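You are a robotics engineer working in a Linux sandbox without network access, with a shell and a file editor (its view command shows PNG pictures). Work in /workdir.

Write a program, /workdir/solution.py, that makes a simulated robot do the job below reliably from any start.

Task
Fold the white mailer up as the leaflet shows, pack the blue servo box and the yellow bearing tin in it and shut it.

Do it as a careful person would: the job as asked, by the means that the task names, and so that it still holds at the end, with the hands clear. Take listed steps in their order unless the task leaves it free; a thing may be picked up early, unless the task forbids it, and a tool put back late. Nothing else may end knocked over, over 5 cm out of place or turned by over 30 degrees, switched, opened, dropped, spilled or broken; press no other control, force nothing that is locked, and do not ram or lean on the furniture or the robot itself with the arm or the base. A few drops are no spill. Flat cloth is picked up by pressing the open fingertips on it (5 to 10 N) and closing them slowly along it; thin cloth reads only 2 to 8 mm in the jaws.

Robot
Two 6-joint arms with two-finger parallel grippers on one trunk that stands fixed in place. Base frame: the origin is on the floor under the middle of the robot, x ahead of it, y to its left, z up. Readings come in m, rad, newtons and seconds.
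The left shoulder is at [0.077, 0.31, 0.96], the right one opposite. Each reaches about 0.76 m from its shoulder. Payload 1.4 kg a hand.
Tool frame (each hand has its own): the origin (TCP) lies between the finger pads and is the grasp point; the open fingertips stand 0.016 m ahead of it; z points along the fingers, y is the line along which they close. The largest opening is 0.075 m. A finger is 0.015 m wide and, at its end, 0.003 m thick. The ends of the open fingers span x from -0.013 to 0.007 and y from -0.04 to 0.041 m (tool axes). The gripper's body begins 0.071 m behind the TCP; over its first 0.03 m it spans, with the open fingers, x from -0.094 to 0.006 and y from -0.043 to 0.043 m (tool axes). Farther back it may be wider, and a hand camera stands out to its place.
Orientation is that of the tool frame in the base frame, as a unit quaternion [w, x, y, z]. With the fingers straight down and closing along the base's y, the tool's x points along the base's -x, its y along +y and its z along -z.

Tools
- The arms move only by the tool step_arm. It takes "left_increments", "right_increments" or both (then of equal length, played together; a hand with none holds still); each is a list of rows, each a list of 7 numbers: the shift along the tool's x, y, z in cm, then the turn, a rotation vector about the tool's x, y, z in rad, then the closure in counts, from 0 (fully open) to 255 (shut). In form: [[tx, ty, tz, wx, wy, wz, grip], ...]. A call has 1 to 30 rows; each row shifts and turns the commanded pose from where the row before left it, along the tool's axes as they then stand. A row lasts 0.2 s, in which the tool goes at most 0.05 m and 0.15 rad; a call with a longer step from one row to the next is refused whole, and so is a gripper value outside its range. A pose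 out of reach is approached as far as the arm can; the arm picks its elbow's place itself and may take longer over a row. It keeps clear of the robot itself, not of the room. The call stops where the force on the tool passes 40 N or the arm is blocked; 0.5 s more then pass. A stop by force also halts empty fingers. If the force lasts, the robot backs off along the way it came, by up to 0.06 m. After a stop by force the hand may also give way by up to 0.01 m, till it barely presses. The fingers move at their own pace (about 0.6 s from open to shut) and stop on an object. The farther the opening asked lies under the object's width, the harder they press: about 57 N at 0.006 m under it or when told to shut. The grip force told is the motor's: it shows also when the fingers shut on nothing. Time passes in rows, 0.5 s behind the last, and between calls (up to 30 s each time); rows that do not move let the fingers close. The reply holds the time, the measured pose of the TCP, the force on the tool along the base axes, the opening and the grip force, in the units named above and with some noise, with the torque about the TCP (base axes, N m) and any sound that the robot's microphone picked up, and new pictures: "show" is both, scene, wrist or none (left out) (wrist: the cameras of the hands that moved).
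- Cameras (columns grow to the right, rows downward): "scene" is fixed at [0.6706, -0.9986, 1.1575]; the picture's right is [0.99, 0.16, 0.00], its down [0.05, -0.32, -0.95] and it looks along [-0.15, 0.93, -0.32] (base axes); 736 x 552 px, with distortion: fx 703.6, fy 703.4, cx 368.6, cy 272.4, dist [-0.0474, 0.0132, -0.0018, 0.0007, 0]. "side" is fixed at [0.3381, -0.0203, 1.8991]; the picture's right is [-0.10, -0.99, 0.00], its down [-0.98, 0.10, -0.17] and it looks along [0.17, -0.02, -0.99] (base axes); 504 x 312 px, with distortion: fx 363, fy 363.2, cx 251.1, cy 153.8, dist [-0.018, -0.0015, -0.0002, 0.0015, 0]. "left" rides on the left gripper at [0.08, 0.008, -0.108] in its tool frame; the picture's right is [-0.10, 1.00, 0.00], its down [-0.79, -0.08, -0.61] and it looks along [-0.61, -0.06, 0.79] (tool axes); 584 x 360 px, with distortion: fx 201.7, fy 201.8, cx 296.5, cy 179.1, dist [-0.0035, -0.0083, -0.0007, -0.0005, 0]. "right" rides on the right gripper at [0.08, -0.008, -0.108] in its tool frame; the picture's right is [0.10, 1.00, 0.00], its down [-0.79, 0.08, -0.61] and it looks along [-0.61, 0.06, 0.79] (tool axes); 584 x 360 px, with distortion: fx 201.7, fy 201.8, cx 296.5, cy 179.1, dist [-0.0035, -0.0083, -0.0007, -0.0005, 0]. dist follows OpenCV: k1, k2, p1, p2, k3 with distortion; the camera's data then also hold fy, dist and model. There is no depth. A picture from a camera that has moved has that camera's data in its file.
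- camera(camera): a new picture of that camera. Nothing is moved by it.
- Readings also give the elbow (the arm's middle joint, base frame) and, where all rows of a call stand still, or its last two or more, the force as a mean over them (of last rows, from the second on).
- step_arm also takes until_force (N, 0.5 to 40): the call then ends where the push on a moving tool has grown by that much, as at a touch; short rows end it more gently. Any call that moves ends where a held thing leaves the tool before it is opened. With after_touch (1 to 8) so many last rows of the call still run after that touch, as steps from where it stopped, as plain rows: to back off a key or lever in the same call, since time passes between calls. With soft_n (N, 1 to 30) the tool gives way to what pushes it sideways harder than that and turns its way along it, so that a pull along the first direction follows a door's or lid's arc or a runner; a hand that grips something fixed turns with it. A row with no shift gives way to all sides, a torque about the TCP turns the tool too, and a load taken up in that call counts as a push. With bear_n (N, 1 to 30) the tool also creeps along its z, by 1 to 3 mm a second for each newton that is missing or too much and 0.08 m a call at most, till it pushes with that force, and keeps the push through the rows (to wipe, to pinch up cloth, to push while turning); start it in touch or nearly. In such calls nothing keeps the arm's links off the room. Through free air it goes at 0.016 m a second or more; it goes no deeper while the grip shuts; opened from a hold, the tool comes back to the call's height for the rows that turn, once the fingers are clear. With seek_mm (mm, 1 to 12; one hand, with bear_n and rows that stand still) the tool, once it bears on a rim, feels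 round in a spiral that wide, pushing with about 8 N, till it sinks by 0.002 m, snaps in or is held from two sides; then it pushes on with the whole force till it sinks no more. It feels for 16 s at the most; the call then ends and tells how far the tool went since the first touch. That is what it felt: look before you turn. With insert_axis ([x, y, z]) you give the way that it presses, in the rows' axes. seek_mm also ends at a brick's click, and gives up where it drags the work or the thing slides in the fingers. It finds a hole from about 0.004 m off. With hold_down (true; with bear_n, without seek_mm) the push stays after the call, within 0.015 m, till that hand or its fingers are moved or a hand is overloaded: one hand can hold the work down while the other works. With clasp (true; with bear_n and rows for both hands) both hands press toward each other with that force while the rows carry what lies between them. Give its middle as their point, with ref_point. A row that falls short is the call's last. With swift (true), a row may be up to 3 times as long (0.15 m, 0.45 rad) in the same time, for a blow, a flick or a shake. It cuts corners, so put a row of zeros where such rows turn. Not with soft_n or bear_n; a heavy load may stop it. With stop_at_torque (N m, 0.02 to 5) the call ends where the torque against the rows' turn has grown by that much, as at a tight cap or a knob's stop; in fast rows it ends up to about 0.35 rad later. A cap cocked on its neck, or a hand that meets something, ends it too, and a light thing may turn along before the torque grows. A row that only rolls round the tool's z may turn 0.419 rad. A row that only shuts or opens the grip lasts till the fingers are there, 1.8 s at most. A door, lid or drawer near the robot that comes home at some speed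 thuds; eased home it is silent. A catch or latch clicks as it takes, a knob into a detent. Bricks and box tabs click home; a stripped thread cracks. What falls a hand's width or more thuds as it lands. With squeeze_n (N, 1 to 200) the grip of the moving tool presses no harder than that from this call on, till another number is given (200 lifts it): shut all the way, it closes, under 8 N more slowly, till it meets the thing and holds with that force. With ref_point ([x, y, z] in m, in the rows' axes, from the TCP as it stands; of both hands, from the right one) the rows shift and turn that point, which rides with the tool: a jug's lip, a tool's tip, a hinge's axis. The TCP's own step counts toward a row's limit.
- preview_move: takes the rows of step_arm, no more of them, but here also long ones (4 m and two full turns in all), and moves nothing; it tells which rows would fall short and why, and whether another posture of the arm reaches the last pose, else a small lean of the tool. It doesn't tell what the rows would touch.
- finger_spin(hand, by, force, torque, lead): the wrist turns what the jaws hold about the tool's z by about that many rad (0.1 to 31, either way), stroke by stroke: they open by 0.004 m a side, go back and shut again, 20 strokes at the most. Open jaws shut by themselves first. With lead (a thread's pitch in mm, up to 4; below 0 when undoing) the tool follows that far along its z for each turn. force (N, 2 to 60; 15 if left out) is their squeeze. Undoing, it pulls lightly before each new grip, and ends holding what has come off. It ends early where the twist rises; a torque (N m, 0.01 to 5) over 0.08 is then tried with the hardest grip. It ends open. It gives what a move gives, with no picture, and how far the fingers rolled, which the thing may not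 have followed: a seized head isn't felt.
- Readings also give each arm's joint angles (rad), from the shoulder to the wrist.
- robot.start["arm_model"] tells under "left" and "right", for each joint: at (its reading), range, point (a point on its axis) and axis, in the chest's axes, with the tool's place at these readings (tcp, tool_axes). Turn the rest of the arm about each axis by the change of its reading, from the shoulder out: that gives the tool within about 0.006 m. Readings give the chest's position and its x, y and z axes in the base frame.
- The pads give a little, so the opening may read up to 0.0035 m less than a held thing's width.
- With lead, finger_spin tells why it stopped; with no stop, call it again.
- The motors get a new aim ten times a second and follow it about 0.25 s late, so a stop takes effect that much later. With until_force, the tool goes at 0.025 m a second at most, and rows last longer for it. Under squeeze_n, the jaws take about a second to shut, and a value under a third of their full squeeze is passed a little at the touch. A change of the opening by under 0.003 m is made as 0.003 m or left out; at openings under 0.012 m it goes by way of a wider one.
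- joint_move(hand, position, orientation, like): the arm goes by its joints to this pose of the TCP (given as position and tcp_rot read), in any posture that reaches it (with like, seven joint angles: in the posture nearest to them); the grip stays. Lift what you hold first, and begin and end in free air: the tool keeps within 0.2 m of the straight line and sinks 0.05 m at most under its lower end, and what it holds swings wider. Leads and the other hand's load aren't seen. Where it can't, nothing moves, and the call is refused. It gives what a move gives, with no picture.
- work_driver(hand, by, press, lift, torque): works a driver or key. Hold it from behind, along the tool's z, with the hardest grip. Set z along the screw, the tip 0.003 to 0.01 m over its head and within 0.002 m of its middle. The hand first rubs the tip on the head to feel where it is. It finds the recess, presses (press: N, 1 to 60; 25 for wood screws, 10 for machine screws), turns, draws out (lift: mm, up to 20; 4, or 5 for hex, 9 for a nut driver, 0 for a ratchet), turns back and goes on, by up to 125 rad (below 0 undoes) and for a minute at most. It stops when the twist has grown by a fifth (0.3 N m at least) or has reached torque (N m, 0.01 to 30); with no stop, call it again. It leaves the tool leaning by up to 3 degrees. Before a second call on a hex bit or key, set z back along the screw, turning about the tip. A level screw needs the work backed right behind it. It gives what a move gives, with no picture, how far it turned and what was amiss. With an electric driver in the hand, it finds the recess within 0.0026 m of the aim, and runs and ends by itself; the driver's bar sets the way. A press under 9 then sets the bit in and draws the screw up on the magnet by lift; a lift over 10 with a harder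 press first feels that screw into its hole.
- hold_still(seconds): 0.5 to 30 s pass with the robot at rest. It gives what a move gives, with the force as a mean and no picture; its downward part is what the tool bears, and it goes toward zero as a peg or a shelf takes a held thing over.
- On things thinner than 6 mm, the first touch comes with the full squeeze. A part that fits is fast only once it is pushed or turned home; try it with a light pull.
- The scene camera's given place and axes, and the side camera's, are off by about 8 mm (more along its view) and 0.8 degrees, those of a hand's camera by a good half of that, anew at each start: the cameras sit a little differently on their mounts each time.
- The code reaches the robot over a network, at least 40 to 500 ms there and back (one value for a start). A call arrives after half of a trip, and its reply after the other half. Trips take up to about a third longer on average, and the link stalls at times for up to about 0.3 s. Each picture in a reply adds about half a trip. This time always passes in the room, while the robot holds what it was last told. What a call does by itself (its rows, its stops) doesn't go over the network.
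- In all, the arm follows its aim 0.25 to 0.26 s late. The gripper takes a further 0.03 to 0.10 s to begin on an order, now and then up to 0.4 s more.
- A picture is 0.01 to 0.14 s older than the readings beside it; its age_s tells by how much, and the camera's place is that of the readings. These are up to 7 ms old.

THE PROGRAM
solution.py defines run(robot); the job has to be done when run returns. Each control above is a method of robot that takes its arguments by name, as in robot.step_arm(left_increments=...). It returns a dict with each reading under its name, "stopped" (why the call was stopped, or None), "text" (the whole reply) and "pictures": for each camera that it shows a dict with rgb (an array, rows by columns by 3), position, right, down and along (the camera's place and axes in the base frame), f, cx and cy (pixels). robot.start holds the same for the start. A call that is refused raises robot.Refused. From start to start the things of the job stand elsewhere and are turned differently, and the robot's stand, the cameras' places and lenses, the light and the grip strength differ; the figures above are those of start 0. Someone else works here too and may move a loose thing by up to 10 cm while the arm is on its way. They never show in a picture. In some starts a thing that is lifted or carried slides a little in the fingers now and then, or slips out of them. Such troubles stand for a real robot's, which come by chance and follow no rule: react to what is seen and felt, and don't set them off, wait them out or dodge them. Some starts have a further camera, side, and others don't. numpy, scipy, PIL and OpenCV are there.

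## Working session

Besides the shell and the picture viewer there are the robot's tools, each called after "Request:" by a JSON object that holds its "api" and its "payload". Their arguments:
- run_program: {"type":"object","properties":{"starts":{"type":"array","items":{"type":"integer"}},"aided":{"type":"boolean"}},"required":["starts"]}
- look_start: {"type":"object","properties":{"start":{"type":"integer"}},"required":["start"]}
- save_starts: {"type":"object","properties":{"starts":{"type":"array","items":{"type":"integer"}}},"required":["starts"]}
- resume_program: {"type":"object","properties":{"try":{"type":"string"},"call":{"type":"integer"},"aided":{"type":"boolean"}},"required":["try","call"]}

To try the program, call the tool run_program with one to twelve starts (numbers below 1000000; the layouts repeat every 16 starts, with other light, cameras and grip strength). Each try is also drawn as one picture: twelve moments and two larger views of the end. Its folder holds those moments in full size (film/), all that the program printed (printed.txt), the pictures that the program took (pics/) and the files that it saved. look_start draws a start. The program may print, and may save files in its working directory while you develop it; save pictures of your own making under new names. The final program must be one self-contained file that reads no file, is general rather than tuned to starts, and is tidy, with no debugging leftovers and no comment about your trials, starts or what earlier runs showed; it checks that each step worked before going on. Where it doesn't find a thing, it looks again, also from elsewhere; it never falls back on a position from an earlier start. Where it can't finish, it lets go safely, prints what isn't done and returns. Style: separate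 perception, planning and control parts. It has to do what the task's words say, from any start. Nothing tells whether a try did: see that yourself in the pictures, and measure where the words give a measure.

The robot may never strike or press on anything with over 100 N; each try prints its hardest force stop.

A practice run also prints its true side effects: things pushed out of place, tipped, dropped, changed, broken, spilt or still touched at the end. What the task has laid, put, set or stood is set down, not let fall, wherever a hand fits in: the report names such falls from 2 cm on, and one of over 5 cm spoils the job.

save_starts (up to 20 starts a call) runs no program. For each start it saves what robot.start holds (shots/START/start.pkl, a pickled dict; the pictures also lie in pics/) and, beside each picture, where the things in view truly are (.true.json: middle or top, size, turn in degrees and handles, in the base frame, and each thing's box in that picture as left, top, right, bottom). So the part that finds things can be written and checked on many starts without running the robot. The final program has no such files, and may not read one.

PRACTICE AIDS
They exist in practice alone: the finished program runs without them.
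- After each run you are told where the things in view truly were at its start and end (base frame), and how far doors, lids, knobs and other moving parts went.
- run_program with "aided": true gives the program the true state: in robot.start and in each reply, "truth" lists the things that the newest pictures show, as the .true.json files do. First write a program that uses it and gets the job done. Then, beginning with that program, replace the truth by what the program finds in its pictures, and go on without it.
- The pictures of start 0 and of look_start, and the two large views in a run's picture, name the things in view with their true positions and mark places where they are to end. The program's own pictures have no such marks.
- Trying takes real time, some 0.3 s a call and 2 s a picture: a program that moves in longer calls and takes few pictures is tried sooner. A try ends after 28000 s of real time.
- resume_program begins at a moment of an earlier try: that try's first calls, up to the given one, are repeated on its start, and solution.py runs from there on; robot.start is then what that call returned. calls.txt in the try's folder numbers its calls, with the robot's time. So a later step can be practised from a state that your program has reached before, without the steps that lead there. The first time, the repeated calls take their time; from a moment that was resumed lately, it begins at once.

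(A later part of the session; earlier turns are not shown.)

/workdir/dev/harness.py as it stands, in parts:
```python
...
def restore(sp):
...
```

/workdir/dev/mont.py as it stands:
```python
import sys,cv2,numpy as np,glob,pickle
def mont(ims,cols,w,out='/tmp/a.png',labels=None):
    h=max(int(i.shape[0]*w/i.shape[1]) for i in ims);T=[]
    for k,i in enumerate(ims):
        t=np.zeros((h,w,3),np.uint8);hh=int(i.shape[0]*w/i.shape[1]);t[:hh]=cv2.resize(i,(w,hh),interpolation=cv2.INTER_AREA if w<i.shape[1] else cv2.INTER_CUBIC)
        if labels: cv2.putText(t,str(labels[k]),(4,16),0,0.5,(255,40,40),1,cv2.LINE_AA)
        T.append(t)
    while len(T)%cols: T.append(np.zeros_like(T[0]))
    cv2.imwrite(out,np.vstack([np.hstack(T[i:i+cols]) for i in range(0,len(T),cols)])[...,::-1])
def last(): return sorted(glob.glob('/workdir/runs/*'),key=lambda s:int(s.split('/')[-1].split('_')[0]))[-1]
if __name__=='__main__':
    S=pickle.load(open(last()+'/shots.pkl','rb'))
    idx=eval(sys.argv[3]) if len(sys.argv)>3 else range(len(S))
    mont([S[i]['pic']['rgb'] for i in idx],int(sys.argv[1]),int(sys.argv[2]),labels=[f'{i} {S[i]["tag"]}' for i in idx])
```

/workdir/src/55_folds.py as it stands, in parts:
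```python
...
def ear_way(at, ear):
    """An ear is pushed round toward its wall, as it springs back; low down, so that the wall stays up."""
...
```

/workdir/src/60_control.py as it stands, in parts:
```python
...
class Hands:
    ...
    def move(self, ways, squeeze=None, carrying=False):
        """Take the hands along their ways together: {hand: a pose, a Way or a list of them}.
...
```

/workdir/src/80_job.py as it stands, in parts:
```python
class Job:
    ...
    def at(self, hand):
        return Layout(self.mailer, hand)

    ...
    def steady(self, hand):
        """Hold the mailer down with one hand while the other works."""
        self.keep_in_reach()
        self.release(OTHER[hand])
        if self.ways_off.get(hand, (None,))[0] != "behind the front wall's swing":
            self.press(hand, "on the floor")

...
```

Request:
{"api": "run_program", "payload": {"starts": [13,14,15,16], "aided": true}}

```text
start 13: the program ran to its end; ended at 659 s after 210 calls; force stops 1, the hardest at 40 N; side effects: parcel is still touched; picture: runs/110_start13/film.png
truly, at the start (base frame, m): white mailer middle [0.317, -0.038, 0.741], turned -121.0 degrees; blue servo box middle [0.408, 0.28, 0.75], turned 88.0 degrees; white mailer inside top [0.321, -0.04, 0.743], turned -121.0 degrees; yellow bearing tin middle [0.461, -0.342, 0.748], turned 95.0 degrees; white mailer left front ear middle [0.307, 0.109, 0.741], turned to -0.0 degrees (shut 90.0, open 0.0); white mailer left outer wall middle [0.384, 0.072, 0.741], turned to -0.0 degrees (shut 90.0, open 0.0); white mailer left wall top middle [0.401, 0.1, 0.741], turned to 0.0 degrees (shut 90.0, open 0.0); white mailer left inner wall middle [0.418, 0.127, 0.741], turned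 to 0.0 degrees (shut 90.0, open 0.0); white mailer front wall middle [0.244, 0.007, 0.741], turned to 0.0 degrees (shut 90.0, open 0.0); white mailer left back ear middle [0.452, 0.021, 0.741], turned to 0.0 degrees (shut 90.0, open 0.0); white mailer back wall middle [0.391, -0.082, 0.741], turned to -0.0 degrees (shut 90.0, open 0.0); white mailer right front ear middle [0.183, -0.096, 0.741], turned to -0.0 degrees (shut 90.0, open 0.0); white mailer left lid wing middle [0.52, -0.034, 0.741], turned to 0.0 degrees (shut 90.0, open 0.0); white mailer right outer wall middle [0.251, -0.147, 0.741], turned to -0.0 degrees (shut 90.0, open 0.0); white mailer lid middle [0.463, -0.126, 0.741], turned to -0.0 degrees (shut 90.0, open 0.0); white mailer right back ear middle [0.328, -0.184, 0.741], turned to 0.0 degrees (shut 90.0, open 0.0)
truly, at the end (base frame, m): white mailer middle [0.427, -0.001, 0.741], turned -91.0 degrees; blue servo box middle [0.403, 0.411, 0.75], turned 19.0 degrees; white mailer inside top [0.431, -0.001, 0.743], turned -91.0 degrees; yellow bearing tin middle [0.458, -0.423, 0.748], turned 78.0 degrees; white mailer back wall middle [0.496, -0.002, 0.768], turned to 65.3 degrees (shut 90.0, open 0.0); white mailer right outer wall middle [0.425, -0.129, 0.742], turned to 0.1 degrees (shut 90.0, open 0.0); white mailer front wall middle [0.366, 0.001, 0.77], turned to 82.2 degrees (shut 90.0, open 0.0); white mailer right back ear middle [0.496, -0.121, 0.765], turned to -8.8 degrees (shut 90.0, open 0.0); white mailer right front ear middle [0.359, -0.119, 0.769], turned to -11.9 degrees (shut 90.0, open 0.0); white mailer right wall top middle [0.424, -0.161, 0.742], turned to 0.6 degrees (shut 90.0, open 0.0); white mailer lid middle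 [0.53, -0.002, 0.845], turned to 0.6 degrees (shut 90.0, open 0.0); white mailer right inner wall middle [0.424, -0.191, 0.754], turned to 23.6 degrees (shut 90.0, open 0.0); white mailer right lid wing middle [0.529, -0.111, 0.846], turned to 0.1 degrees (shut 90.0, open 0.0); white mailer left inner wall middle [0.43, 0.191, 0.752], turned to 22.0 degrees (shut 90.0, open 0.0); white mailer left back ear middle [0.474, 0.095, 0.777], turned to 86.7 degrees (shut 90.0, open 0.0); white mailer left front ear middle [0.385, 0.113, 0.772], turned to 43.5 degrees (shut 90.0, open 0.0)
truly, parts that move: white mailer left front ear turns from 90 (shut) to 0 (open) degrees: -0 at the start, -20 to 62 on the way, 43.5 at the end; white mailer left outer wall turns from 90 (shut) to 0 (open) degrees: -0 at the start, -0.1 to 5.2 on the way, 0 at the end; white mailer left wall top turns from 90 (shut) to 0 (open) degrees: 0 at the start, -0.5 to 5.7 on the way, -0.4 at the end; white mailer left inner wall turns from 90 (shut) to 0 (open) degrees: 0 at the start, 0 to 49.2 on the way, 22 at the end; white mailer front wall turns from 90 (shut) to 0 (open) degrees: 0 at the start, 0 to 142.2 on the way, 82.2 at the end; white mailer left back ear turns from 90 (shut) to 0 (open) degrees: 0 at the start, -22.6 to 86.7 on the way, 86.7 at the end; white mailer back wall turns from 90 (shut) to 0 (open) degrees: -0 at the start, -0.4 to 146.5 on the way, 65.3 at the end; white mailer right front ear turns from 90 (shut) to 0 (open) degrees: -0 at the start, -20 to 0.9 on the way, -11.9 at the end

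start 14: the program ran to its end; ended at 1167 s after 342 calls; force stops 0; side effects: none; picture: runs/110_start14/film.png
truly, at the start (base frame, m): white mailer middle [0.395, -0.116, 0.741], turned -108.0 degrees; blue servo box middle [0.403, 0.227, 0.75], turned 86.0 degrees; white mailer inside top [0.399, -0.117, 0.743], turned -108.0 degrees; yellow bearing tin middle [0.445, -0.33, 0.748], turned -106.0 degrees; white mailer left front ear middle [0.351, 0.025, 0.741], turned to -0.0 degrees (shut 90.0, open 0.0); white mailer front wall middle [0.313, -0.089, 0.741], turned to 0.0 degrees (shut 90.0, open 0.0); white mailer left outer wall middle [0.434, 0.006, 0.741], turned to -0.0 degrees (shut 90.0, open 0.0); white mailer left wall top middle [0.444, 0.037, 0.741], turned to 0.0 degrees (shut 90.0, open 0.0); white mailer left inner wall middle [0.454, 0.068, 0.741], turned to 0.0 degrees (shut 90.0, open 0.0); white mailer right front ear middle [0.277, -0.203, 0.741], turned to -0.0 degrees (shut 90.0, open 0.0); white mailer right inner wall middle [0.335, -0.299, 0.741], turned to 0.0 degrees (shut 90.0, open 0.0); white mailer left back ear middle [0.512, -0.028, 0.741], turned to 0.0 degrees (shut 90.0, open 0.0); white mailer back wall middle [0.477, -0.142, 0.741], turned to -0.0 degrees (shut 90.0, open 0.0); white mailer right wall top middle [0.345, -0.269, 0.741], turned to 0.0 degrees (shut 90.0, open 0.0); white mailer right outer wall middle [0.355, -0.237, 0.741], turned to -0.0 degrees (shut 90.0, open 0.0); white mailer right back ear middle [0.438, -0.256, 0.741], turned to 0.0 degrees (shut 90.0, open 0.0)
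truly, at the end (base frame, m): white mailer middle [0.396, 0.01, 0.741], turned -86.0 degrees; white mailer right wall top middle [0.403, -0.085, 0.801], turned to 89.9 degrees (shut 90.0, open 0.0); white mailer left wall top middle [0.39, 0.105, 0.801], turned to 82.7 degrees (shut 90.0, open 0.0); white mailer right outer wall middle [0.403, -0.088, 0.771], turned to 89.5 degrees (shut 90.0, open 0.0); white mailer left outer wall middle [0.39, 0.108, 0.771], turned to 89.6 degrees (shut 90.0, open 0.0); white mailer left inner wall middle [0.39, 0.101, 0.772], turned to 96.5 degrees (shut 90.0, open 0.0); white mailer right inner wall middle [0.402, -0.081, 0.772], turned to 89.4 degrees (shut 90.0, open 0.0); white mailer right lid wing middle [0.402, -0.072, 0.777], turned to 103.0 degrees (shut 90.0, open 0.0); white mailer lid middle [0.397, 0.01, 0.798], turned to 91.2 degrees (shut 90.0, open 0.0); white mailer front wall middle [0.34, 0.006, 0.771], turned to 89.2 degrees (shut 90.0, open 0.0); white mailer tuck flap middle [0.343, 0.006, 0.77], turned to 88.3 degrees (shut 90.0, open 0.0); white mailer back wall middle [0.452, 0.014, 0.771], turned to 91.2 degrees (shut 90.0, open 0.0)
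truly, parts that move: white mailer left front ear turns from 90 (shut) to 0 (open) degrees: -0 at the start, -23.6 to 90 on the way, 89.5 at the end; white mailer front wall turns from 90 (shut) to 0 (open) degrees: 0 at the start, 0 to 143.2 on the way, 89.2 at the end; white mailer left outer wall turns from 90 (shut) to 0 (open) degrees: -0 at the start, -0.1 to 90.4 on the way, 89.6 at the end; white mailer left wall top turns from 90 (shut) to 0 (open) degrees: 0 at the start, -0.5 to 89.6 on the way, 82.7 at the end; white mailer left inner wall turns from 90 (shut) to 0 (open) degrees: 0 at the start, 0 to 110.6 on the way, 96.5 at the end; white mailer right front ear turns from 90 (shut) to 0 (open) degrees: -0 at the start, -23.6 to 90 on the way, 89.5 at the end; white mailer right inner wall turns from 90 (shut) to 0 (open) degrees: 0 at the start, 0 to 109.7 on the way, 89.4 at the end; white mailer left back ear turns from 90 (shut) to 0 (open) degrees: 0 at the start, -20.6 to 90 on the way, 89.5 at the end

start 15: the program ran to its end; ended at 650 s after 212 calls; force stops 1, the hardest at 40 N; side effects: parcel is still touched; picture: runs/110_start15/film.png
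truly, at the start (base frame, m): white mailer middle [0.341, -0.129, 0.741], turned -76.0 degrees; blue servo box middle [0.376, 0.259, 0.75], turned -104.0 degrees; white mailer inside top [0.345, -0.128, 0.743], turned -76.0 degrees; yellow bearing tin middle [0.43, -0.411, 0.748], turned -126.0 degrees; white mailer left inner wall middle [0.295, 0.059, 0.741], turned to 0.0 degrees (shut 90.0, open 0.0); white mailer left wall top middle [0.303, 0.027, 0.741], turned to 0.0 degrees (shut 90.0, open 0.0); white mailer left outer wall middle [0.311, -0.005, 0.741], turned to -0.0 degrees (shut 90.0, open 0.0); white mailer left front ear middle [0.23, -0.033, 0.741], turned to -0.0 degrees (shut 90.0, open 0.0); white mailer left back ear middle [0.395, 0.008, 0.741], turned to 0.0 degrees (shut 90.0, open 0.0); white mailer front wall middle [0.258, -0.149, 0.741], turned to 0.0 degrees (shut 90.0, open 0.0); white mailer left lid wing middle [0.482, 0.018, 0.741], turned to 0.0 degrees (shut 90.0, open 0.0); white mailer back wall middle [0.425, -0.108, 0.741], turned to -0.0 degrees (shut 90.0, open 0.0); white mailer lid middle [0.507, -0.088, 0.741], turned to -0.0 degrees (shut 90.0, open 0.0); white mailer right inner wall middle [0.387, -0.316, 0.741], turned to 0.0 degrees (shut 90.0, open 0.0); white mailer right front ear middle [0.288, -0.265, 0.741], turned to -0.0 degrees (shut 90.0, open 0.0); white mailer right outer wall middle [0.372, -0.253, 0.741], turned to -0.0 degrees (shut 90.0, open 0.0)
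truly, at the end (base frame, m): white mailer middle [0.414, -0.002, 0.741], turned -91.0 degrees; blue servo box middle [0.386, 0.414, 0.75], turned -159.0 degrees; white mailer inside top [0.418, -0.002, 0.743], turned -91.0 degrees; yellow bearing tin middle [0.43, -0.411, 0.748], turned -126.0 degrees; white mailer left back ear middle [0.453, 0.095, 0.774], turned to 83.5 degrees (shut 90.0, open 0.0); white mailer left front ear middle [0.371, 0.095, 0.777], turned to 84.3 degrees (shut 90.0, open 0.0); white mailer back wall middle [0.477, -0.003, 0.77], turned to 77.2 degrees (shut 90.0, open 0.0); white mailer front wall middle [0.347, -0.002, 0.769], turned to 69.0 degrees (shut 90.0, open 0.0); white mailer left outer wall middle [0.415, 0.126, 0.742], turned to 0.1 degrees (shut 90.0, open 0.0); white mailer left wall top middle [0.415, 0.158, 0.742], turned to -0.3 degrees (shut 90.0, open 0.0); white mailer lid middle [0.494, -0.003, 0.853], turned to 1.0 degrees (shut 90.0, open 0.0); white mailer left lid wing middle [0.492, 0.105, 0.854], turned to 10.0 degrees (shut 90.0, open 0.0); white mailer right inner wall middle [0.412, -0.193, 0.754], turned to 24.1 degrees (shut 90.0, open 0.0); white mailer left inner wall middle [0.416, 0.189, 0.752], turned to 22.3 degrees (shut 90.0, open 0.0); white mailer right front ear middle [0.369, -0.099, 0.777], turned to 84.4 degrees (shut 90.0, open 0.0); white mailer right lid wing middle [0.493, -0.112, 0.854], turned to 0.1 degrees (shut 90.0, open 0.0)
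truly, parts that move: white mailer left inner wall turns from 90 (shut) to 0 (open) degrees: 0 at the start, -0.6 to 49.7 on the way, 22.3 at the end; white mailer left wall top turns from 90 (shut) to 0 (open) degrees: 0 at the start, -0.4 to 5.7 on the way, -0.3 at the end; white mailer left outer wall turns from 90 (shut) to 0 (open) degrees: -0 at the start, -0.1 to 3.7 on the way, 0.1 at the end; white mailer left front ear turns from 90 (shut) to 0 (open) degrees: -0 at the start, -1.1 to 86.4 on the way, 84.3 at the end; white mailer left back ear turns from 90 (shut) to 0 (open) degrees: 0 at the start, -21.2 to 83.6 on the way, 83.5 at the end; white mailer front wall turns from 90 (shut) to 0 (open) degrees: 0 at the start, 0 to 127.5 on the way, 69 at the end; white mailer left lid wing turns from 90 (shut) to 0 (open) degrees: 0 at the start, 0 to 27.2 on the way, 10 at the end; white mailer back wall turns from 90 (shut) to 0 (open) degrees: -0 at the start, -0 to 146 on the way, 77.2 at the end

start 16: the program ran to its end; ended at 1039 s after 340 calls; force stops 0; side effects: none; picture: runs/110_start16/film.png
truly, at the start (base frame, m): white mailer middle [0.485, -0.023, 0.741], turned -117.0 degrees; blue servo box middle [0.505, 0.303, 0.75], turned -156.0 degrees; white mailer inside top [0.489, -0.025, 0.743], turned -117.0 degrees; yellow bearing tin middle [0.582, -0.377, 0.748], turned -38.0 degrees; white mailer right inner wall middle [0.398, -0.196, 0.741], turned to 0.0 degrees (shut 90.0, open 0.0); white mailer right wall top middle [0.413, -0.167, 0.741], turned to 0.0 degrees (shut 90.0, open 0.0)
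truly, at the end (base frame, m): white mailer middle [0.438, 0.019, 0.741], turned -87.0 degrees; blue servo box middle [0.423, 0.056, 0.753], turned -177.0 degrees; white mailer inside top [0.442, 0.02, 0.743], turned -87.0 degrees; yellow bearing tin middle [0.42, -0.011, 0.751], turned -55.0 degrees; white mailer left lid wing middle [0.459, 0.103, 0.852], turned to 103.3 degrees (shut 90.0, open 0.0); white mailer left wall top middle [0.433, 0.114, 0.801], turned to 80.1 degrees (shut 90.0, open 0.0); white mailer right wall top middle [0.445, -0.115, 0.791], turned to 47.0 degrees (shut 90.0, open 0.0); white mailer right inner wall middle [0.444, -0.086, 0.799], turned to 73.1 degrees (shut 90.0, open 0.0); white mailer left outer wall middle [0.433, 0.118, 0.771], turned to 89.6 degrees (shut 90.0, open 0.0); white mailer left inner wall middle [0.433, 0.111, 0.773], turned to 99.1 degrees (shut 90.0, open 0.0); white mailer right lid wing middle [0.468, -0.061, 0.852], turned to 102.7 degrees (shut 90.0, open 0.0); white mailer right front ear middle [0.411, -0.079, 0.77], turned to 85.7 degrees (shut 90.0, open 0.0); white mailer right outer wall middle [0.444, -0.097, 0.765], turned to 51.0 degrees (shut 90.0, open 0.0); white mailer right back ear middle [0.474, -0.075, 0.769], turned to 87.4 degrees (shut 90.0, open 0.0); white mailer tuck flap middle [0.45, 0.02, 0.914], turned to 68.7 degrees (shut 90.0, open 0.0); white mailer lid middle [0.484, 0.022, 0.855], turned to 8.7 degrees (shut 90.0, open 0.0)
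truly, parts that move: white mailer right inner wall turns from 90 (shut) to 0 (open) degrees: 0 at the start, -0.1 to 110 on the way, 73.1 at the end; white mailer right wall top turns from 90 (shut) to 0 (open) degrees: 0 at the start, -0.3 to 99.1 on the way, 47 at the end; white mailer right outer wall turns from 90 (shut) to 0 (open) degrees: -0 at the start, -0.1 to 90.4 on the way, 51 at the end; white mailer right front ear turns from 90 (shut) to 0 (open) degrees: -0 at the start, -7.7 to 90 on the way, 85.7 at the end; white mailer right back ear turns from 90 (shut) to 0 (open) degrees: 0 at the start, -20.5 to 90 on the way, 87.4 at the end; white mailer left front ear turns from 90 (shut) to 0 (open) degrees: -0 at the start, -7.7 to 91.2 on the way, 89.5 at the end; white mailer right lid wing turns from 90 (shut) to 0 (open) degrees: 0 at the start, 0 to 172 on the way, 102.7 at the end; white mailer front wall turns from 90 (shut) to 0 (open) degrees: 0 at the start, 0 to 136.7 on the way, 88.9 at the end
```

```bash
cd /workdir/dev; ./sm 110 e
```

```text
## 110_start14 survey@46(0) [moving blue servo box aside: blue servo box is not in jaws.] prepare@104(2) score@121(2) tip@143(2) walls@183(4) ears@206(2) sides@249(6) left@268(1) right@284(1) pack@313(2) {[39] TF:88>105 LLW:103>91} shut@342(3) 
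   END FW=89 BW=91 L=91 TF=88 LFE=90 LBE=90 LLW=103 LOW=90 LWT=83 LIW=96 RFE=90 RBE=90 RLW=103 ROW=90 RWT=90 RIW=89 @396,10,-86 calls 342 real 1095 from 22:16:51
## 110_start16 survey@46(0) prepare@91(2) score@108(2) tip@138(3) walls@169(3) ears@192(2) sides@235(6) left@256(1) [locking right side wall: a pose was out of reach.] {[26] RWT:70>90 RIW:109>98} right@273(1) [packing blue servo box: blue servo box is not in jaws.] {[28] RWT:70>83 RIW:109>98} {[31] RWT:70>83 RIW:109>98} {[34] RWT:69>83 RIW:109>98} pack@312(3) {[37] RWT:70>83} {[38] RWT:70>83} {[39] ROW:51>90 RWT:47>83 RIW:73>98} 
   <run_path>.Unfinished: shutting the lid 
   END FW=89 BW=91 L=9 TF=69 LFE=90 LBE=90 LLW=103 LOW=90 LWT=80 LIW=99 RFE=86 RBE=87 RLW=103 ROW=51 RWT=47 RIW=73 @438,19,-87 calls 340 real 1041 from 22:16:51
## 110_start15 survey@46(0) prepare@81(2) score@106(3) tip@127(2) {[13] BW:132>84} [folding front wall: stopped in row 21 (left hand): 40 N.] walls@176(5) 
   <run_path>.Unfinished: folding the right ears 
   END FW=69 BW=77 LFE=84 LBE=84 LLW=10 LIW=22 RFE=84 RBE=21 RIW=24 @414,-2,-91 calls 212 real 652 from 22:16:51
## 110_start13 survey@46(0) prepare@91(2) score@108(2) tip@129(2) {[14] BW:133>86} [folding front wall: stopped in row 9 (right hand): 40 N.] walls@188(6) 
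   <run_path>.Unfinished: folding the left ears 
   END FW=82 BW=65 LFE=44 LBE=87 LLW=10 LIW=22 RFE=-12 RBE=-9 RIW=24 @427,-1,-91 calls 210 real 648 from 22:16:51
```

```bash
cd /workdir/dev; ./seg 110_start15 tip END 170; ./seg 110_start13 tip END 170
```

```text
## 110_start15
 129 hold r[70 -10 7] w0/21 F19 BW=18 @381,2,-89
 132 lift_lid l[-183 116 89] w0/28 F9 BW=55 LLW=14 @390,-1,-94
LOOK 136 [12] q0.40 FW=27 BW=54 LLW=16 T=0 @388,3,-94
 138 hold r[145 -25 6] w0/21 F19 @390,0,-94
 143 back_wall l[-169 105 114] w0/27 F5 BW=132 LBE=-8 RBE=-8 @389,1,-94
 144 release r[192 -29 136] w0/21 F3
LOOK 149 [13] q0.33 BW=84 LBE=-8 @387,4,-93 ERR BW:132>84
 150 hold l[-64 56 121] w2/60 F2 BW=88 LLW=3 @387,-1,-94
 151 slide l[-64 58 121] w2/61 F2 @410,-5,-90
 152 settle l[-64 57 121] w2/60 F4
 153 release l[-197 -35 139] w0/42 F2 LLW=10
LOOK 158 [14] q0.37 @409,-1,-90
 159 hold r[36 17 10] w0/21 F23 BW=84 @410,-5,-90
 #160 row 21 (left hand): the force on the tool passed its limit at 40 N 
 160 front_wall l[-41 -130 9] w0/0 F1 @411,-4,-90
While folding the front wall: row 21 (left hand): the force on the tool passed its limit at 40 N.
 161 back_off l[-84 -156 90] w20/0 F3
 162 back_off r[37 -30 98] w0/21 F2
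LOOK 167 [15] q0.37 @409,-1,-90
 168 hold r[43 9 8] w0/21 F24 @412,-3,-90
 171 front_wall l[-39 -92 107] w0/46 F3 FW=77 @413,-3,-91
LOOK 175 [16] q0.32 FW=78 @412,-1,-90
== walls call 176 t=528
 178 act l[-119 -32 93] w0/46 F3 FW=72 LFE=86 @413,-3,-91
 182 act l[-167 -10 90] w0/46 F3 BW=78 LBE=84
LOOK 186 [17] q0.34 FW=70 BW=78 LFE=87 LBE=85 @411,1,-90
 187 release r[193 -30 139] w0/21 F4 @413,-2,-91
 188 hold l[-35 3 9] w0/46 F22
 190 act r[125 -32 103] w0/22 F2 RFE=84
 194 act r[174 -10 94] w0/21 F3 RBE=22
LOOK 198 [18] q0.38 RFE=87 RBE=22 @412,2,-90
 201 act r[174 -9 94] w0/21 F2 @414,-2,-91
LOOK 205 [19] q0.39 @412,2,-90
 208 act r[173 -7 93] w0/21 F3 @414,-2,-91
LOOK 212 [20] q0.38 @412,1,-90
1969, in achieve
## 110_start13
 131 hold r[74 -9 8] w0/14 F19 BW=18 @373,-1,-90
 134 lift_lid l[-182 114 89] w0/42 F2 BW=55 LLW=14 @381,-4,-95
LOOK 138 [13] q0.36 BW=58 LLW=17 T=1 @376,1,-94
 140 hold r[149 -20 6] w0/14 F17 @382,-2,-95
 145 back_wall l[-169 109 115] w0/42 F2 BW=133 LBE=-9 RBE=-9 @380,-2,-94
 146 release r[193 -25 140] w0/15 F5
LOOK 151 [14] q0.34 BW=86 LBE=-10 RBE=-9 @375,3,-94 ERR BW:133>86
 152 hold l[-63 57 119] w2/55 F2 BW=89 LLW=3 @378,-2,-94
 153 slide l[-63 58 119] w2/55 F4 @412,-5,-91
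 154 settle l[-63 59 119] w2/55 F3 @413,-6,-90
 155 release l[-196 -46 138] w0/40 F3 LLW=10
LOOK 160 [15] q0.37 @408,-2,-90
 161 hold r[39 17 11] w0/14 F23 BW=84 @413,-6,-90
 #163 row 9 (right hand): the force on the tool passed its limit at 40 N 
 163 front_wall l[-34 -116 37] w0/41 F2 FW=26 BW=81 @432,-4,-98
While folding the front wall: row 9 (right hand): the force on the tool passed its limit at 40 N.
 164 back_off l[-78 -116 124] w20/0 F3
 165 back_off r[48 -42 97] w0/15 F6 @431,-3,-99
LOOK 170 [16] q0.40 @425,0,-98
 171 hold l[-61 54 133] w2/55 F4 BW=90 L=3 LLW=3 @438,-5,-98
 172 slide l[-62 48 133] w2/54 F4 @430,-5,-91 tilt 1
 173 settle l[-62 47 133] w2/55 F3 BW=93 @425,-4,-91 tilt 1
 174 release l[-189 18 149] w0/39 F2 LLW=10 @423,-3,-89
LOOK 179 [17] q0.38 BW=87 @418,1,-88
 180 hold r[41 8 9] w0/14 F25 BW=84 @423,-3,-89
 183 front_wall l[-35 -79 114] w0/39 F2 FW=82 LFE=-12 RFE=-12 @426,-1,-91
LOOK 187 [18] q0.31 FW=83 LFE=-14 RFE=-13 @422,3,-90
== walls call 188 t=580
 190 act l[-117 -16 104] w0/40 F2 LFE=44 @426,-1,-91
 194 act l[-167 0 103] w0/40 F4 BW=65 LBE=87 @427,-1,-91
LOOK 198 [19] q0.38 BW=68 LFE=44 LBE=90 @422,3,-90
 200 act l[-118 -17 104] w0/40 F2 @427,-1,-91
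LOOK 204 [20] q0.39 @422,4,-90
 206 act l[-118 -16 104] w0/40 F3 @427,-1,-91
LOOK 210 [21] q0.39 @422,4,-90
 1969, in achieve
```

```bash
cd /workdir/dev; ./seg 110_start16 left right 170;  ./seg 110_start16 pack END 170
```

```text
## 110_start16
 257 hold l[-38 7 11] w0/33 F23 @416,19,-95
 260 roll r[84 -18 15] w28/2 F5 RFE=90 RBE=90 ROW=90 RWT=99 RIW=60
 261 roll r[93 -19 16] w9/36 F2 RWT=70 RIW=110
 #262 left hand out of reach, row 8 (row 8: the arm would meet the other arm; short by 0.007 m and 0.0 rad)
 #263 left hand out of reach, row 1 (row 1: the arm would meet the other arm; short by 0.035 m and 0.017 rad)
 263 release l[-34 -13 74] w0/33 F3
While locking the right side wall: a pose was out of reach.
 #264 left hand out of reach, row 4 (row 4: the arm would meet the other arm; short by 0.017 m and 0.0 rad)
 264 back_off l[-35 -14 74] w20/0 F1
 #265 left hand out of reach, row 5 (row 5: the arm would meet the other arm; short by 0.014 m and 0.0 rad)
 265 back_off l[-39 -17 87] w20/0 F2
 #266 left hand out of reach, row 4 (row 4: the arm would meet the other arm; short by 0.01 m and 0.0 rad)
 266 back_off l[-38 -18 79] w20/0 F2
 267 back_off r[110 -26 94] w75/0 F3
LOOK 272 [26] q0.28 RFE=89 RBE=88 ROW=88 RWT=90 RIW=98 @412,12,-96 ERR RWT:70>90 RIW:109>98
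## 110_start16
 313 hold l[-63 59 128] w2/57 F3 L=3 LLW=3 @417,18,-94
 316 crease_tuck r[177 33 196] w30/0 F5 TF=35 @418,16,-95
LOOK 320 [37] q0.30 TF=36 @414,9,-96 ERR RWT:70>83
 322 hold r[50 52 109] w7/14 F3 RLW=172 RIW=107 @416,18,-95
 324 hold l[-51 55 125] w7/14 F2 L=-0 LLW=172 @418,13,-94
 325 release r[185 -40 133] w24/0 F2 RLW=103 @420,12,-93
LOOK 329 [38] q0.32 TF=30 LLW=172 RLW=107 @417,4,-94 ERR RWT:70>83
 331 close r[49 41 153] w36/6 F9 L=3 TF=116 @422,12,-94
 332 release l[-192 -25 143] w25/0 F1 LLW=108
 #333 row 6 (right hand): the held thing left the tool
 335 close r[102 -83 126] w55/0 F2 BW=91 L=9 TF=69 LLW=103 ROW=51 RWT=47 RIW=73 @438,19,-87
LOOK 340 [39] q0.24 L=8 TF=69 LLW=103 @434,11,-88 ERR ROW:51>90 RWT:47>83 RIW:73>98
 line 1969, in achieve
```

```bash
cd /workdir/dev; cat > x.py <<'E'
CFG.update(verbose=True,fine=('act',),pics=('scene','left'))
def main(sp):
    job,name=restore(sp);CFG['job']=job
    job.steady('right');job.move('left',ear_way(job.at('left'),'front ear'))
_main=main
def main(sp):
    def act(): 
        job.steady('right');job.hands.move({'left':ear_way(job.at('left'),'front ear')})
    job,name=restore(sp);CFG['job']=job;act()
E
./mk dev/x.py; cat ../src/30_mailer.py | sed -n 1,110p; cat shots.py
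```

```text
# ======================================================================================
# The mailer: its die line in mm, from the middle of the floor, x right, y toward the lid
# ======================================================================================

BOARD = 0.003


def mirrored(outline):
    return [(-x, y) for x, y in outline[::-1]]


def both_halves(half):
    return list(half) + mirrored(half)


def flipped(outline):
    return [(x, -y) for x, y in outline[::-1]]


EAR = [(95, 60.3), (144.7, 60.3), (147.9, 63.5), (147.9, 98.7), (124, 112.3), (95, 114.6)]
WING = [(87.3, 118.7), (101, 122), (112.2, 130.3), (124.7, 143.9), (137.8, 165.2),
        (137.8, 202.2), (87.3, 219.6)]
TUCK = [(83.4, 225.3), (83.4, 258.5), (80.8, 267.5), (73.3, 275.2), (63.5, 277.8)]
NOTCH = [(0, -106), (7.5, -108.5), (11.5, -116.8)]

# name: (parent, a point on the crease, the crease's direction, outline anticlockwise)
PANELS = {
    "floor": (None, None, None, both_halves([(98.3, -56.5), (98.3, 56.5)])),
    "front wall": ("floor", (0, -56.5), (-1, 0),
                   mirrored(NOTCH[1:]) + NOTCH + [(95, -116.8), (95, -56.5), (-95, -56.5),
                                                  (-95, -116.8)]),
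    "back wall": ("floor", (0, 56.5), (1, 0), both_halves([(95, 56.5), (95, 115.5)])),
    "lid": ("back wall", (0, 115.5), (1, 0), both_halves([(87.3, 115.5), (87.3, 225.3)])),
    "tuck flap": ("lid", (0, 225.3), (1, 0), both_halves(TUCK)),
}
for _hand, _s in SIDE.items():
    for _name, _parent, _crease, _outline in (
        ("front ear", "front wall", 95, flipped(EAR)),
        ("back ear", "back wall", 95, EAR),
        ("lid wing", "lid", 87.3, WING),
        ("outer wall", "floor", 98.3, [(98.3, -58.3), (157.3, -58.3), (157.3, 58.3), (98.3, 58.3)]),
        ("wall top", f"{_hand} outer wall", 157.3,
         [(157.3, -54.4), (164.2, -54.4), (164.2, 54.4), (157.3, 54.4)]),
        ("inner wall", f"{_hand} wall top", 164.2,
         [(164.2, -54.4), (222.8, -51.6), (222.8, 51.6), (164.2, 54.4)]),
    ):
        PANELS[f"{_hand} {_name}"] = (_parent, (_s * _crease, 0), (0, -_s),
                                      _outline if _s > 0 else mirrored(_outline))
CREASES = [name for name in PANELS if name != "floor"]
SIDE_CREASES = ("outer wall", "wall top", "inner wall")
LOCKED = {"outer wall": 90, "wall top": 83, "inner wall": 98, "front ear": 90, "back ear": 90,
          "front wall": 89, "back wall": 89}


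def panel_poses(angles):
    """For each panel the transform from the flat blank to its place at these angles (degrees)."""
    poses = {"floor": np.eye(4)}
    for name in CREASES:
        parent, point, direction, _ = PANELS[name]
        hinge = np.append(mm(*point), BOARD / 2)
        R = rot_exp(np.append(direction, 0) * rad(angles.get(name, 0.0)))
        poses[name] = poses[parent] @ pose(hinge - R @ hinge, R)
    return poses


PARENTS = [list(PANELS).index(parent) if parent else -1 for parent, *_ in PANELS.values()]
PANEL_MAP = np.full((1200, 1200), -1, np.int8)
for _k, (*_, _outline) in enumerate(PANELS.values()):
    cv2.fillPoly(PANEL_MAP, [np.round(np.array(_outline) * 2 + 600).astype(np.int32)], _k)


def panel_at(x, y):
    """The number of the panel at these places (m) of the flat blank, or -1."""
    return PANEL_MAP[tuple((np.clip(v, -0.299, 0.299) * 2000 + 600.5).astype(int) for v in (y, x))]


def blank_mask(x, y):
    return panel_at(x, y) >= 0


def blank_rim(step=4.0):
    """Points on the outer rim of the flat blank's upper face, and their outward normals."""
    points, normals = [], []
    for *_, outline in PANELS.values():
        for a, b in zip(np.array(outline), np.roll(outline, -1, 0)):
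            length = np.linalg.norm(b - a)
            count = int(length / step) if length > 9 else 0
            for t in (np.arange(count) + 0.5) / max(count, 1):
                points.append((a + t * (b - a)) / 1000)
                normals.append([(b[1] - a[1]) / length, (a[0] - b[0]) / length])
    points, normals = np.array(points), np.array(normals)
    outside = ~blank_mask(*(points + 0.005 * normals).T)
    at_tab = (abs(points[:, 0]) > 0.22) & (abs(abs(points[:, 1]) - 0.03) < 0.014)
    keep = outside & ~at_tab
    return (np.column_stack([points[keep], np.full(keep.sum(), BOARD)]),
            np.column_stack([normals[keep], np.zeros(keep.sum())]))


def crease_frame(name, angles):
    """A frame on a crease, in its parent's under side: x along it, y out over the unfolded flap."""
    parent, point, direction, _ = PANELS[name]
    frame = pose(mm(*point, 0), rot_z(np.arctan2(direction[1], direction[0])))
    return panel_poses(angles)[parent] @ frame


class Mailer:
    """The mailer's place on the table, and each crease's angle in degrees."""

    def __init__(self, place, angles=None):
        self.place = place
"""python3 dev/shots.py run cols width 'expr over S giving (shot,pic) pairs' [crop]"""
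import sys,pickle,glob
from mont import *
r=last() if sys.argv[1]=='-' else glob.glob(f'/workdir/runs/{sys.argv[1]}*')[0]
S=pickle.load(open(r+'/shots.pkl','rb'));sel=eval(sys.argv[4]);crop=eval(sys.argv[5]) if len(sys.argv)>5 else np.s_[:,:]
mont([S[i]['pics'][j][1]['rgb'][crop] for i,j in sel],int(sys.argv[2]),int(sys.argv[3]),labels=[f'{i} {S[i]["tag"]}' for i,j in sel])
```

Request:
{"api": "resume_program", "payload": {"try": "110_start13", "call": 188, "aided": true}}

```text
start 13: the program ran to its end; ended at 613 s after 39 calls; force stops 1, the hardest at 40 N; side effects: parcel is still touched; picture: runs/111_start13/film.png
truly, at the start (base frame, m): white mailer middle [0.317, -0.038, 0.741], turned -121.0 degrees; blue servo box middle [0.408, 0.28, 0.75], turned 88.0 degrees; white mailer inside top [0.321, -0.04, 0.743], turned -121.0 degrees; yellow bearing tin middle [0.461, -0.342, 0.748], turned 95.0 degrees; white mailer left front ear middle [0.307, 0.109, 0.741], turned to -0.0 degrees (shut 90.0, open 0.0); white mailer left outer wall middle [0.384, 0.072, 0.741], turned to -0.0 degrees (shut 90.0, open 0.0); white mailer left wall top middle [0.401, 0.1, 0.741], turned to 0.0 degrees (shut 90.0, open 0.0); white mailer left inner wall middle [0.418, 0.127, 0.741], turned to 0.0 degrees (shut 90.0, open 0.0); white mailer front wall middle [0.244, 0.007, 0.741], turned to 0.0 degrees (shut 90.0, open 0.0); white mailer left back ear middle [0.452, 0.021, 0.741], turned to 0.0 degrees (shut 90.0, open 0.0); white mailer back wall middle [0.391, -0.082, 0.741], turned to -0.0 degrees (shut 90.0, open 0.0); white mailer right front ear middle [0.183, -0.096, 0.741], turned to -0.0 degrees (shut 90.0, open 0.0); white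 mailer left lid wing middle [0.52, -0.034, 0.741], turned to 0.0 degrees (shut 90.0, open 0.0); white mailer right outer wall middle [0.251, -0.147, 0.741], turned to -0.0 degrees (shut 90.0, open 0.0); white mailer lid middle [0.463, -0.126, 0.741], turned to -0.0 degrees (shut 90.0, open 0.0); white mailer right back ear middle [0.328, -0.184, 0.741], turned to 0.0 degrees (shut 90.0, open 0.0)
truly, at the end (base frame, m): white mailer middle [0.427, -0.001, 0.741], turned -91.0 degrees; blue servo box middle [0.403, 0.411, 0.75], turned 19.0 degrees; white mailer inside top [0.431, -0.001, 0.743], turned -91.0 degrees; yellow bearing tin middle [0.458, -0.423, 0.748], turned 78.0 degrees; white mailer back wall middle [0.487, -0.002, 0.771], turned to 83.1 degrees (shut 90.0, open 0.0); white mailer right outer wall middle [0.424, -0.129, 0.742], turned to 0.0 degrees (shut 90.0, open 0.0); white mailer front wall middle [0.366, 0.0, 0.77], turned to 82.4 degrees (shut 90.0, open 0.0); white mailer left lid wing middle [0.494, 0.106, 0.856], turned to 9.9 degrees (shut 90.0, open 0.0); white mailer left front ear middle [0.383, 0.115, 0.771], turned to 37.2 degrees (shut 90.0, open 0.0); white mailer right back ear middle [0.488, -0.121, 0.769], turned to -8.8 degrees (shut 90.0, open 0.0); white mailer right front ear middle [0.359, -0.119, 0.769], turned to -12.0 degrees (shut 90.0, open 0.0); white mailer right wall top middle [0.424, -0.162, 0.742], turned to 0.6 degrees (shut 90.0, open 0.0); white mailer left outer wall middle [0.429, 0.127, 0.742], turned to 0.0 degrees (shut 90.0, open 0.0); white mailer left back ear middle [0.492, 0.118, 0.769], turned to -8.8 degrees (shut 90.0, open 0.0); white mailer left wall top middle [0.429, 0.16, 0.742], turned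 to -0.4 degrees (shut 90.0, open 0.0); white mailer left inner wall middle [0.43, 0.19, 0.752], turned to 22.0 degrees (shut 90.0, open 0.0)
truly, parts that move: white mailer left front ear turns from 90 (shut) to 0 (open) degrees: -0 at the start, -20 to 62.9 on the way, 37.2 at the end; white mailer left outer wall turns from 90 (shut) to 0 (open) degrees: -0 at the start, -0.1 to 5.2 on the way, 0 at the end; white mailer left wall top turns from 90 (shut) to 0 (open) degrees: 0 at the start, -0.5 to 5.7 on the way, -0.4 at the end; white mailer left inner wall turns from 90 (shut) to 0 (open) degrees: 0 at the start, 0 to 49.2 on the way, 22 at the end; white mailer front wall turns from 90 (shut) to 0 (open) degrees: 0 at the start, 0 to 142.2 on the way, 82.4 at the end; white mailer left back ear turns from 90 (shut) to 0 (open) degrees: 0 at the start, -22.6 to 0.1 on the way, -8.8 at the end; white mailer back wall turns from 90 (shut) to 0 (open) degrees: -0 at the start, -0.4 to 146.5 on the way, 83.1 at the end; white mailer right front ear turns from 90 (shut) to 0 (open) degrees: -0 at the start, -20 to 0.9 on the way, -12 at the end
```

```bash
cd /workdir/dev; cat ../runs/111_start13/log.txt | cut -c1-150; python3 shots.py - 4 400 "[(i,1) for i in (2,3,4,5,6,7,8,9)]"
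```

```text
resumed /workdir/runs/110_start13/ck_walls.pkl 0.0012
 189 act l[-121  -82   82] w0/40 F1  @426,-1,-91
 192 act l[-120  -79   16] w0/40 F2  @426,-1,-91
 195 act l[-128  -64   20] w0/40 F3 FW=90 LFE=2 @426,-1,-91
 198 act l[-133  -52   22] w0/40 F4 LFE=18 @426,-1,-91
 201 act l[-132  -37   24] w0/40 F7 LFE=38 @426,-1,-91
 204 act l[-125  -17   28] w0/40 F4 LFE=62 @427,-1,-91
 207 act l[-109   -7   31] w0/40 F4 FW=83 LFE=40 @427,-1,-91
 210 act l[-88  -5  32] w0/39 F1 LFE=37 @427,-1,-91
 213 act l[-72 -11  30] w0/40 F2  @427,-1,-91
 216 act l[-60 -28  23] w0/39 F3  @427,-1,-91
 219 act l[-85  -2  33] w0/40 F2  @427,-1,-91
 222 act l[-119  -14   29] w0/40 F4  @427,-1,-91
 225 act l[-118  -17  104] w0/40 F3  @427,-1,-91
END FW=82 BW=83 LFE=37 LBE=-9 LLW=10 LIW=22 RFE=-12 RBE=-9 RIW=24 @427,-1,-91 calls 227 real 61 from 22:48:09
```

View /tmp/a.png

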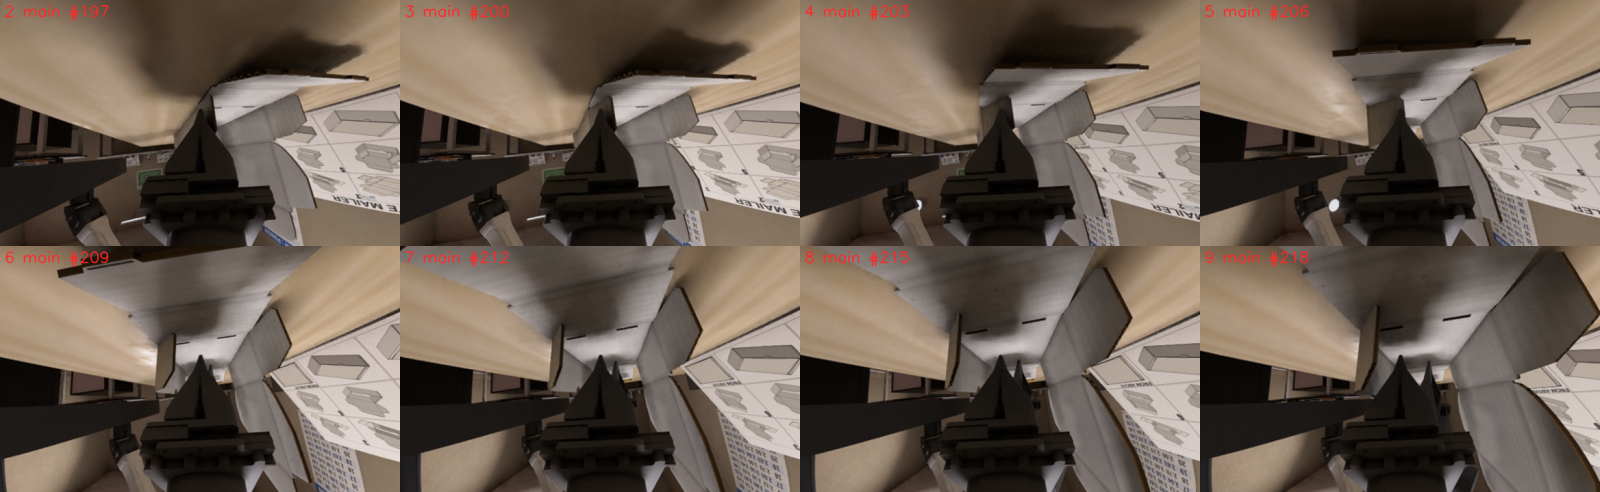

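```bash
cd /workdir/runs/110_start13; ls; sed -n 160,164p calls.txt | cut -c1-400; cd ..; grep -h "passed its limit" 10[0-9]_*/log.txt 9[0-9]_*/log.txt 110*/log.txt -A1 | grep -v "^--" | cut -c1-150 | tail -50
```

```text
calls.txt
ck_prepare.pkl
ck_score.pkl
ck_survey.pkl
ck_tip.pkl
ck_walls.pkl
film
film.png
log.txt
pics
printed.txt
shots.pkl
solution.py
160 483.8 s camera
161 494.1 s step_arm
162 500.6 s step_arm
163 503.0 s step_arm
164 506.0 s step_arm
  #150 stopped in row 12 (left hand): the force on the tool passed its limit at 40 N 
 150 front_wall l[ -44 -100    7] w0/44 F1 FW=44 BW=81 @457,3,-101
  #159 stopped in row 23 (left hand): the force on the tool passed its limit at 40 N 
 159 front_wall l[ -42 -131    8] w0/0 F1  @468,1,-106
  #169 stopped in row 9 (right hand): the force on the tool passed its limit at 40 N 
 169 front_wall l[-30 -94   9] w0/33 F4 FW=50 BW=78 @499,-9,-114
  #142 stopped in row 10 (right hand): the force on the tool passed its limit at 40 N 
 142 front_wall l[-36 -84  27] w0/21 F3 FW=67 BW=82 @402,-3,-97 tilt 2
  #182 stopped in row 12 (right hand): the force on the tool passed its limit at 40 N 
 182 front_wall l[-41 -99   3] w0/22 F1 FW=50 BW=81 RFE=14 @444,-19,-104
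  #192 stopped in row 8 (right hand): the force on the tool passed its limit at 40 N 
 192 front_wall l[-42 -43  41] w0/0 F2 FW=114 RFE=-3 @464,-26,-112
  #100 stopped in row 19 (left hand): the force on the tool passed its limit at 40 N 
 100 slide l[-109  235   -2] w0/0 F2 r[159 -76   3] w0/26 F2  @384,47,-27
  #291 stopped in row 12 (left hand): the force on the tool passed its limit at 40 N 
 291 roll l[-103  -22    8] w22/3 F2  @395,9,-88
  #254 stopped in row 12 (left hand): the force on the tool passed its limit at 40 N 
 254 roll l[-103  -16    9] w25/0 F3 LWT=73 LIW=107 @385,-1,-92
  #187 right hand out of reach, approached as far as the arm can: row 13 (row 13: the arm would meet the robot's body; short by 0.011 m and 0.035 rad)
 187 hold r[167 -32   6] w0/0 F5  @317,28,-90
  #244 stopped in row 13 (left hand): the force on the tool passed its limit at 40 N 
 244 roll l[-100  -18    9] w25/0 F3 LWT=66 LIW=110 @407,16,-94
  #82 stopped in row 20 (right hand): the force on the tool passed its limit at 40 N 
 82 slide l[-158  -70    0] w1/0 F2 r[ 97 225   1] w0/0 F1  @426,56,-139
  #270 stopped in row 13 (left hand): the force on the tool passed its limit at 40 N 
 270 roll l[-99 -19  10] w25/1 F2 BW=82 LWT=61 LIW=114 @394,4,-92
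  #332 stopped in row 10 (right hand): the force on the tool passed its limit at 40 N 
 332 pick r[422  -6   6] w75/0 F1  @433,-3,-96
  #132 stopped in row 9 (right hand): the force on the tool passed its limit at 40 N 
 132 lift_lid l[-59 178 118] w0/23 F4 BW=49 LLW=14 @324,-38,-74
  #163 stopped in row 9 (right hand): the force on the tool passed its limit at 40 N 
 163 front_wall l[ -34 -116   37] w0/41 F2 FW=26 BW=81 @432,-4,-98
While folding the front wall: stopped in row 9 (right hand): the force on the tool passed its limit at 40 N.
 164 back_off l[ -78 -116  124] w20/0 F3  @432,-4,-98
  #160 stopped in row 21 (left hand): the force on the tool passed its limit at 40 N 
 160 front_wall l[ -41 -130    9] w0/0 F1  @411,-4,-90
While folding the front wall: stopped in row 21 (left hand): the force on the tool passed its limit at 40 N.
 161 back_off l[ -84 -156   90] w20/0 F3  @411,-4,-90grep: 9[0-9]_*/log.txt: No such file or directory
```

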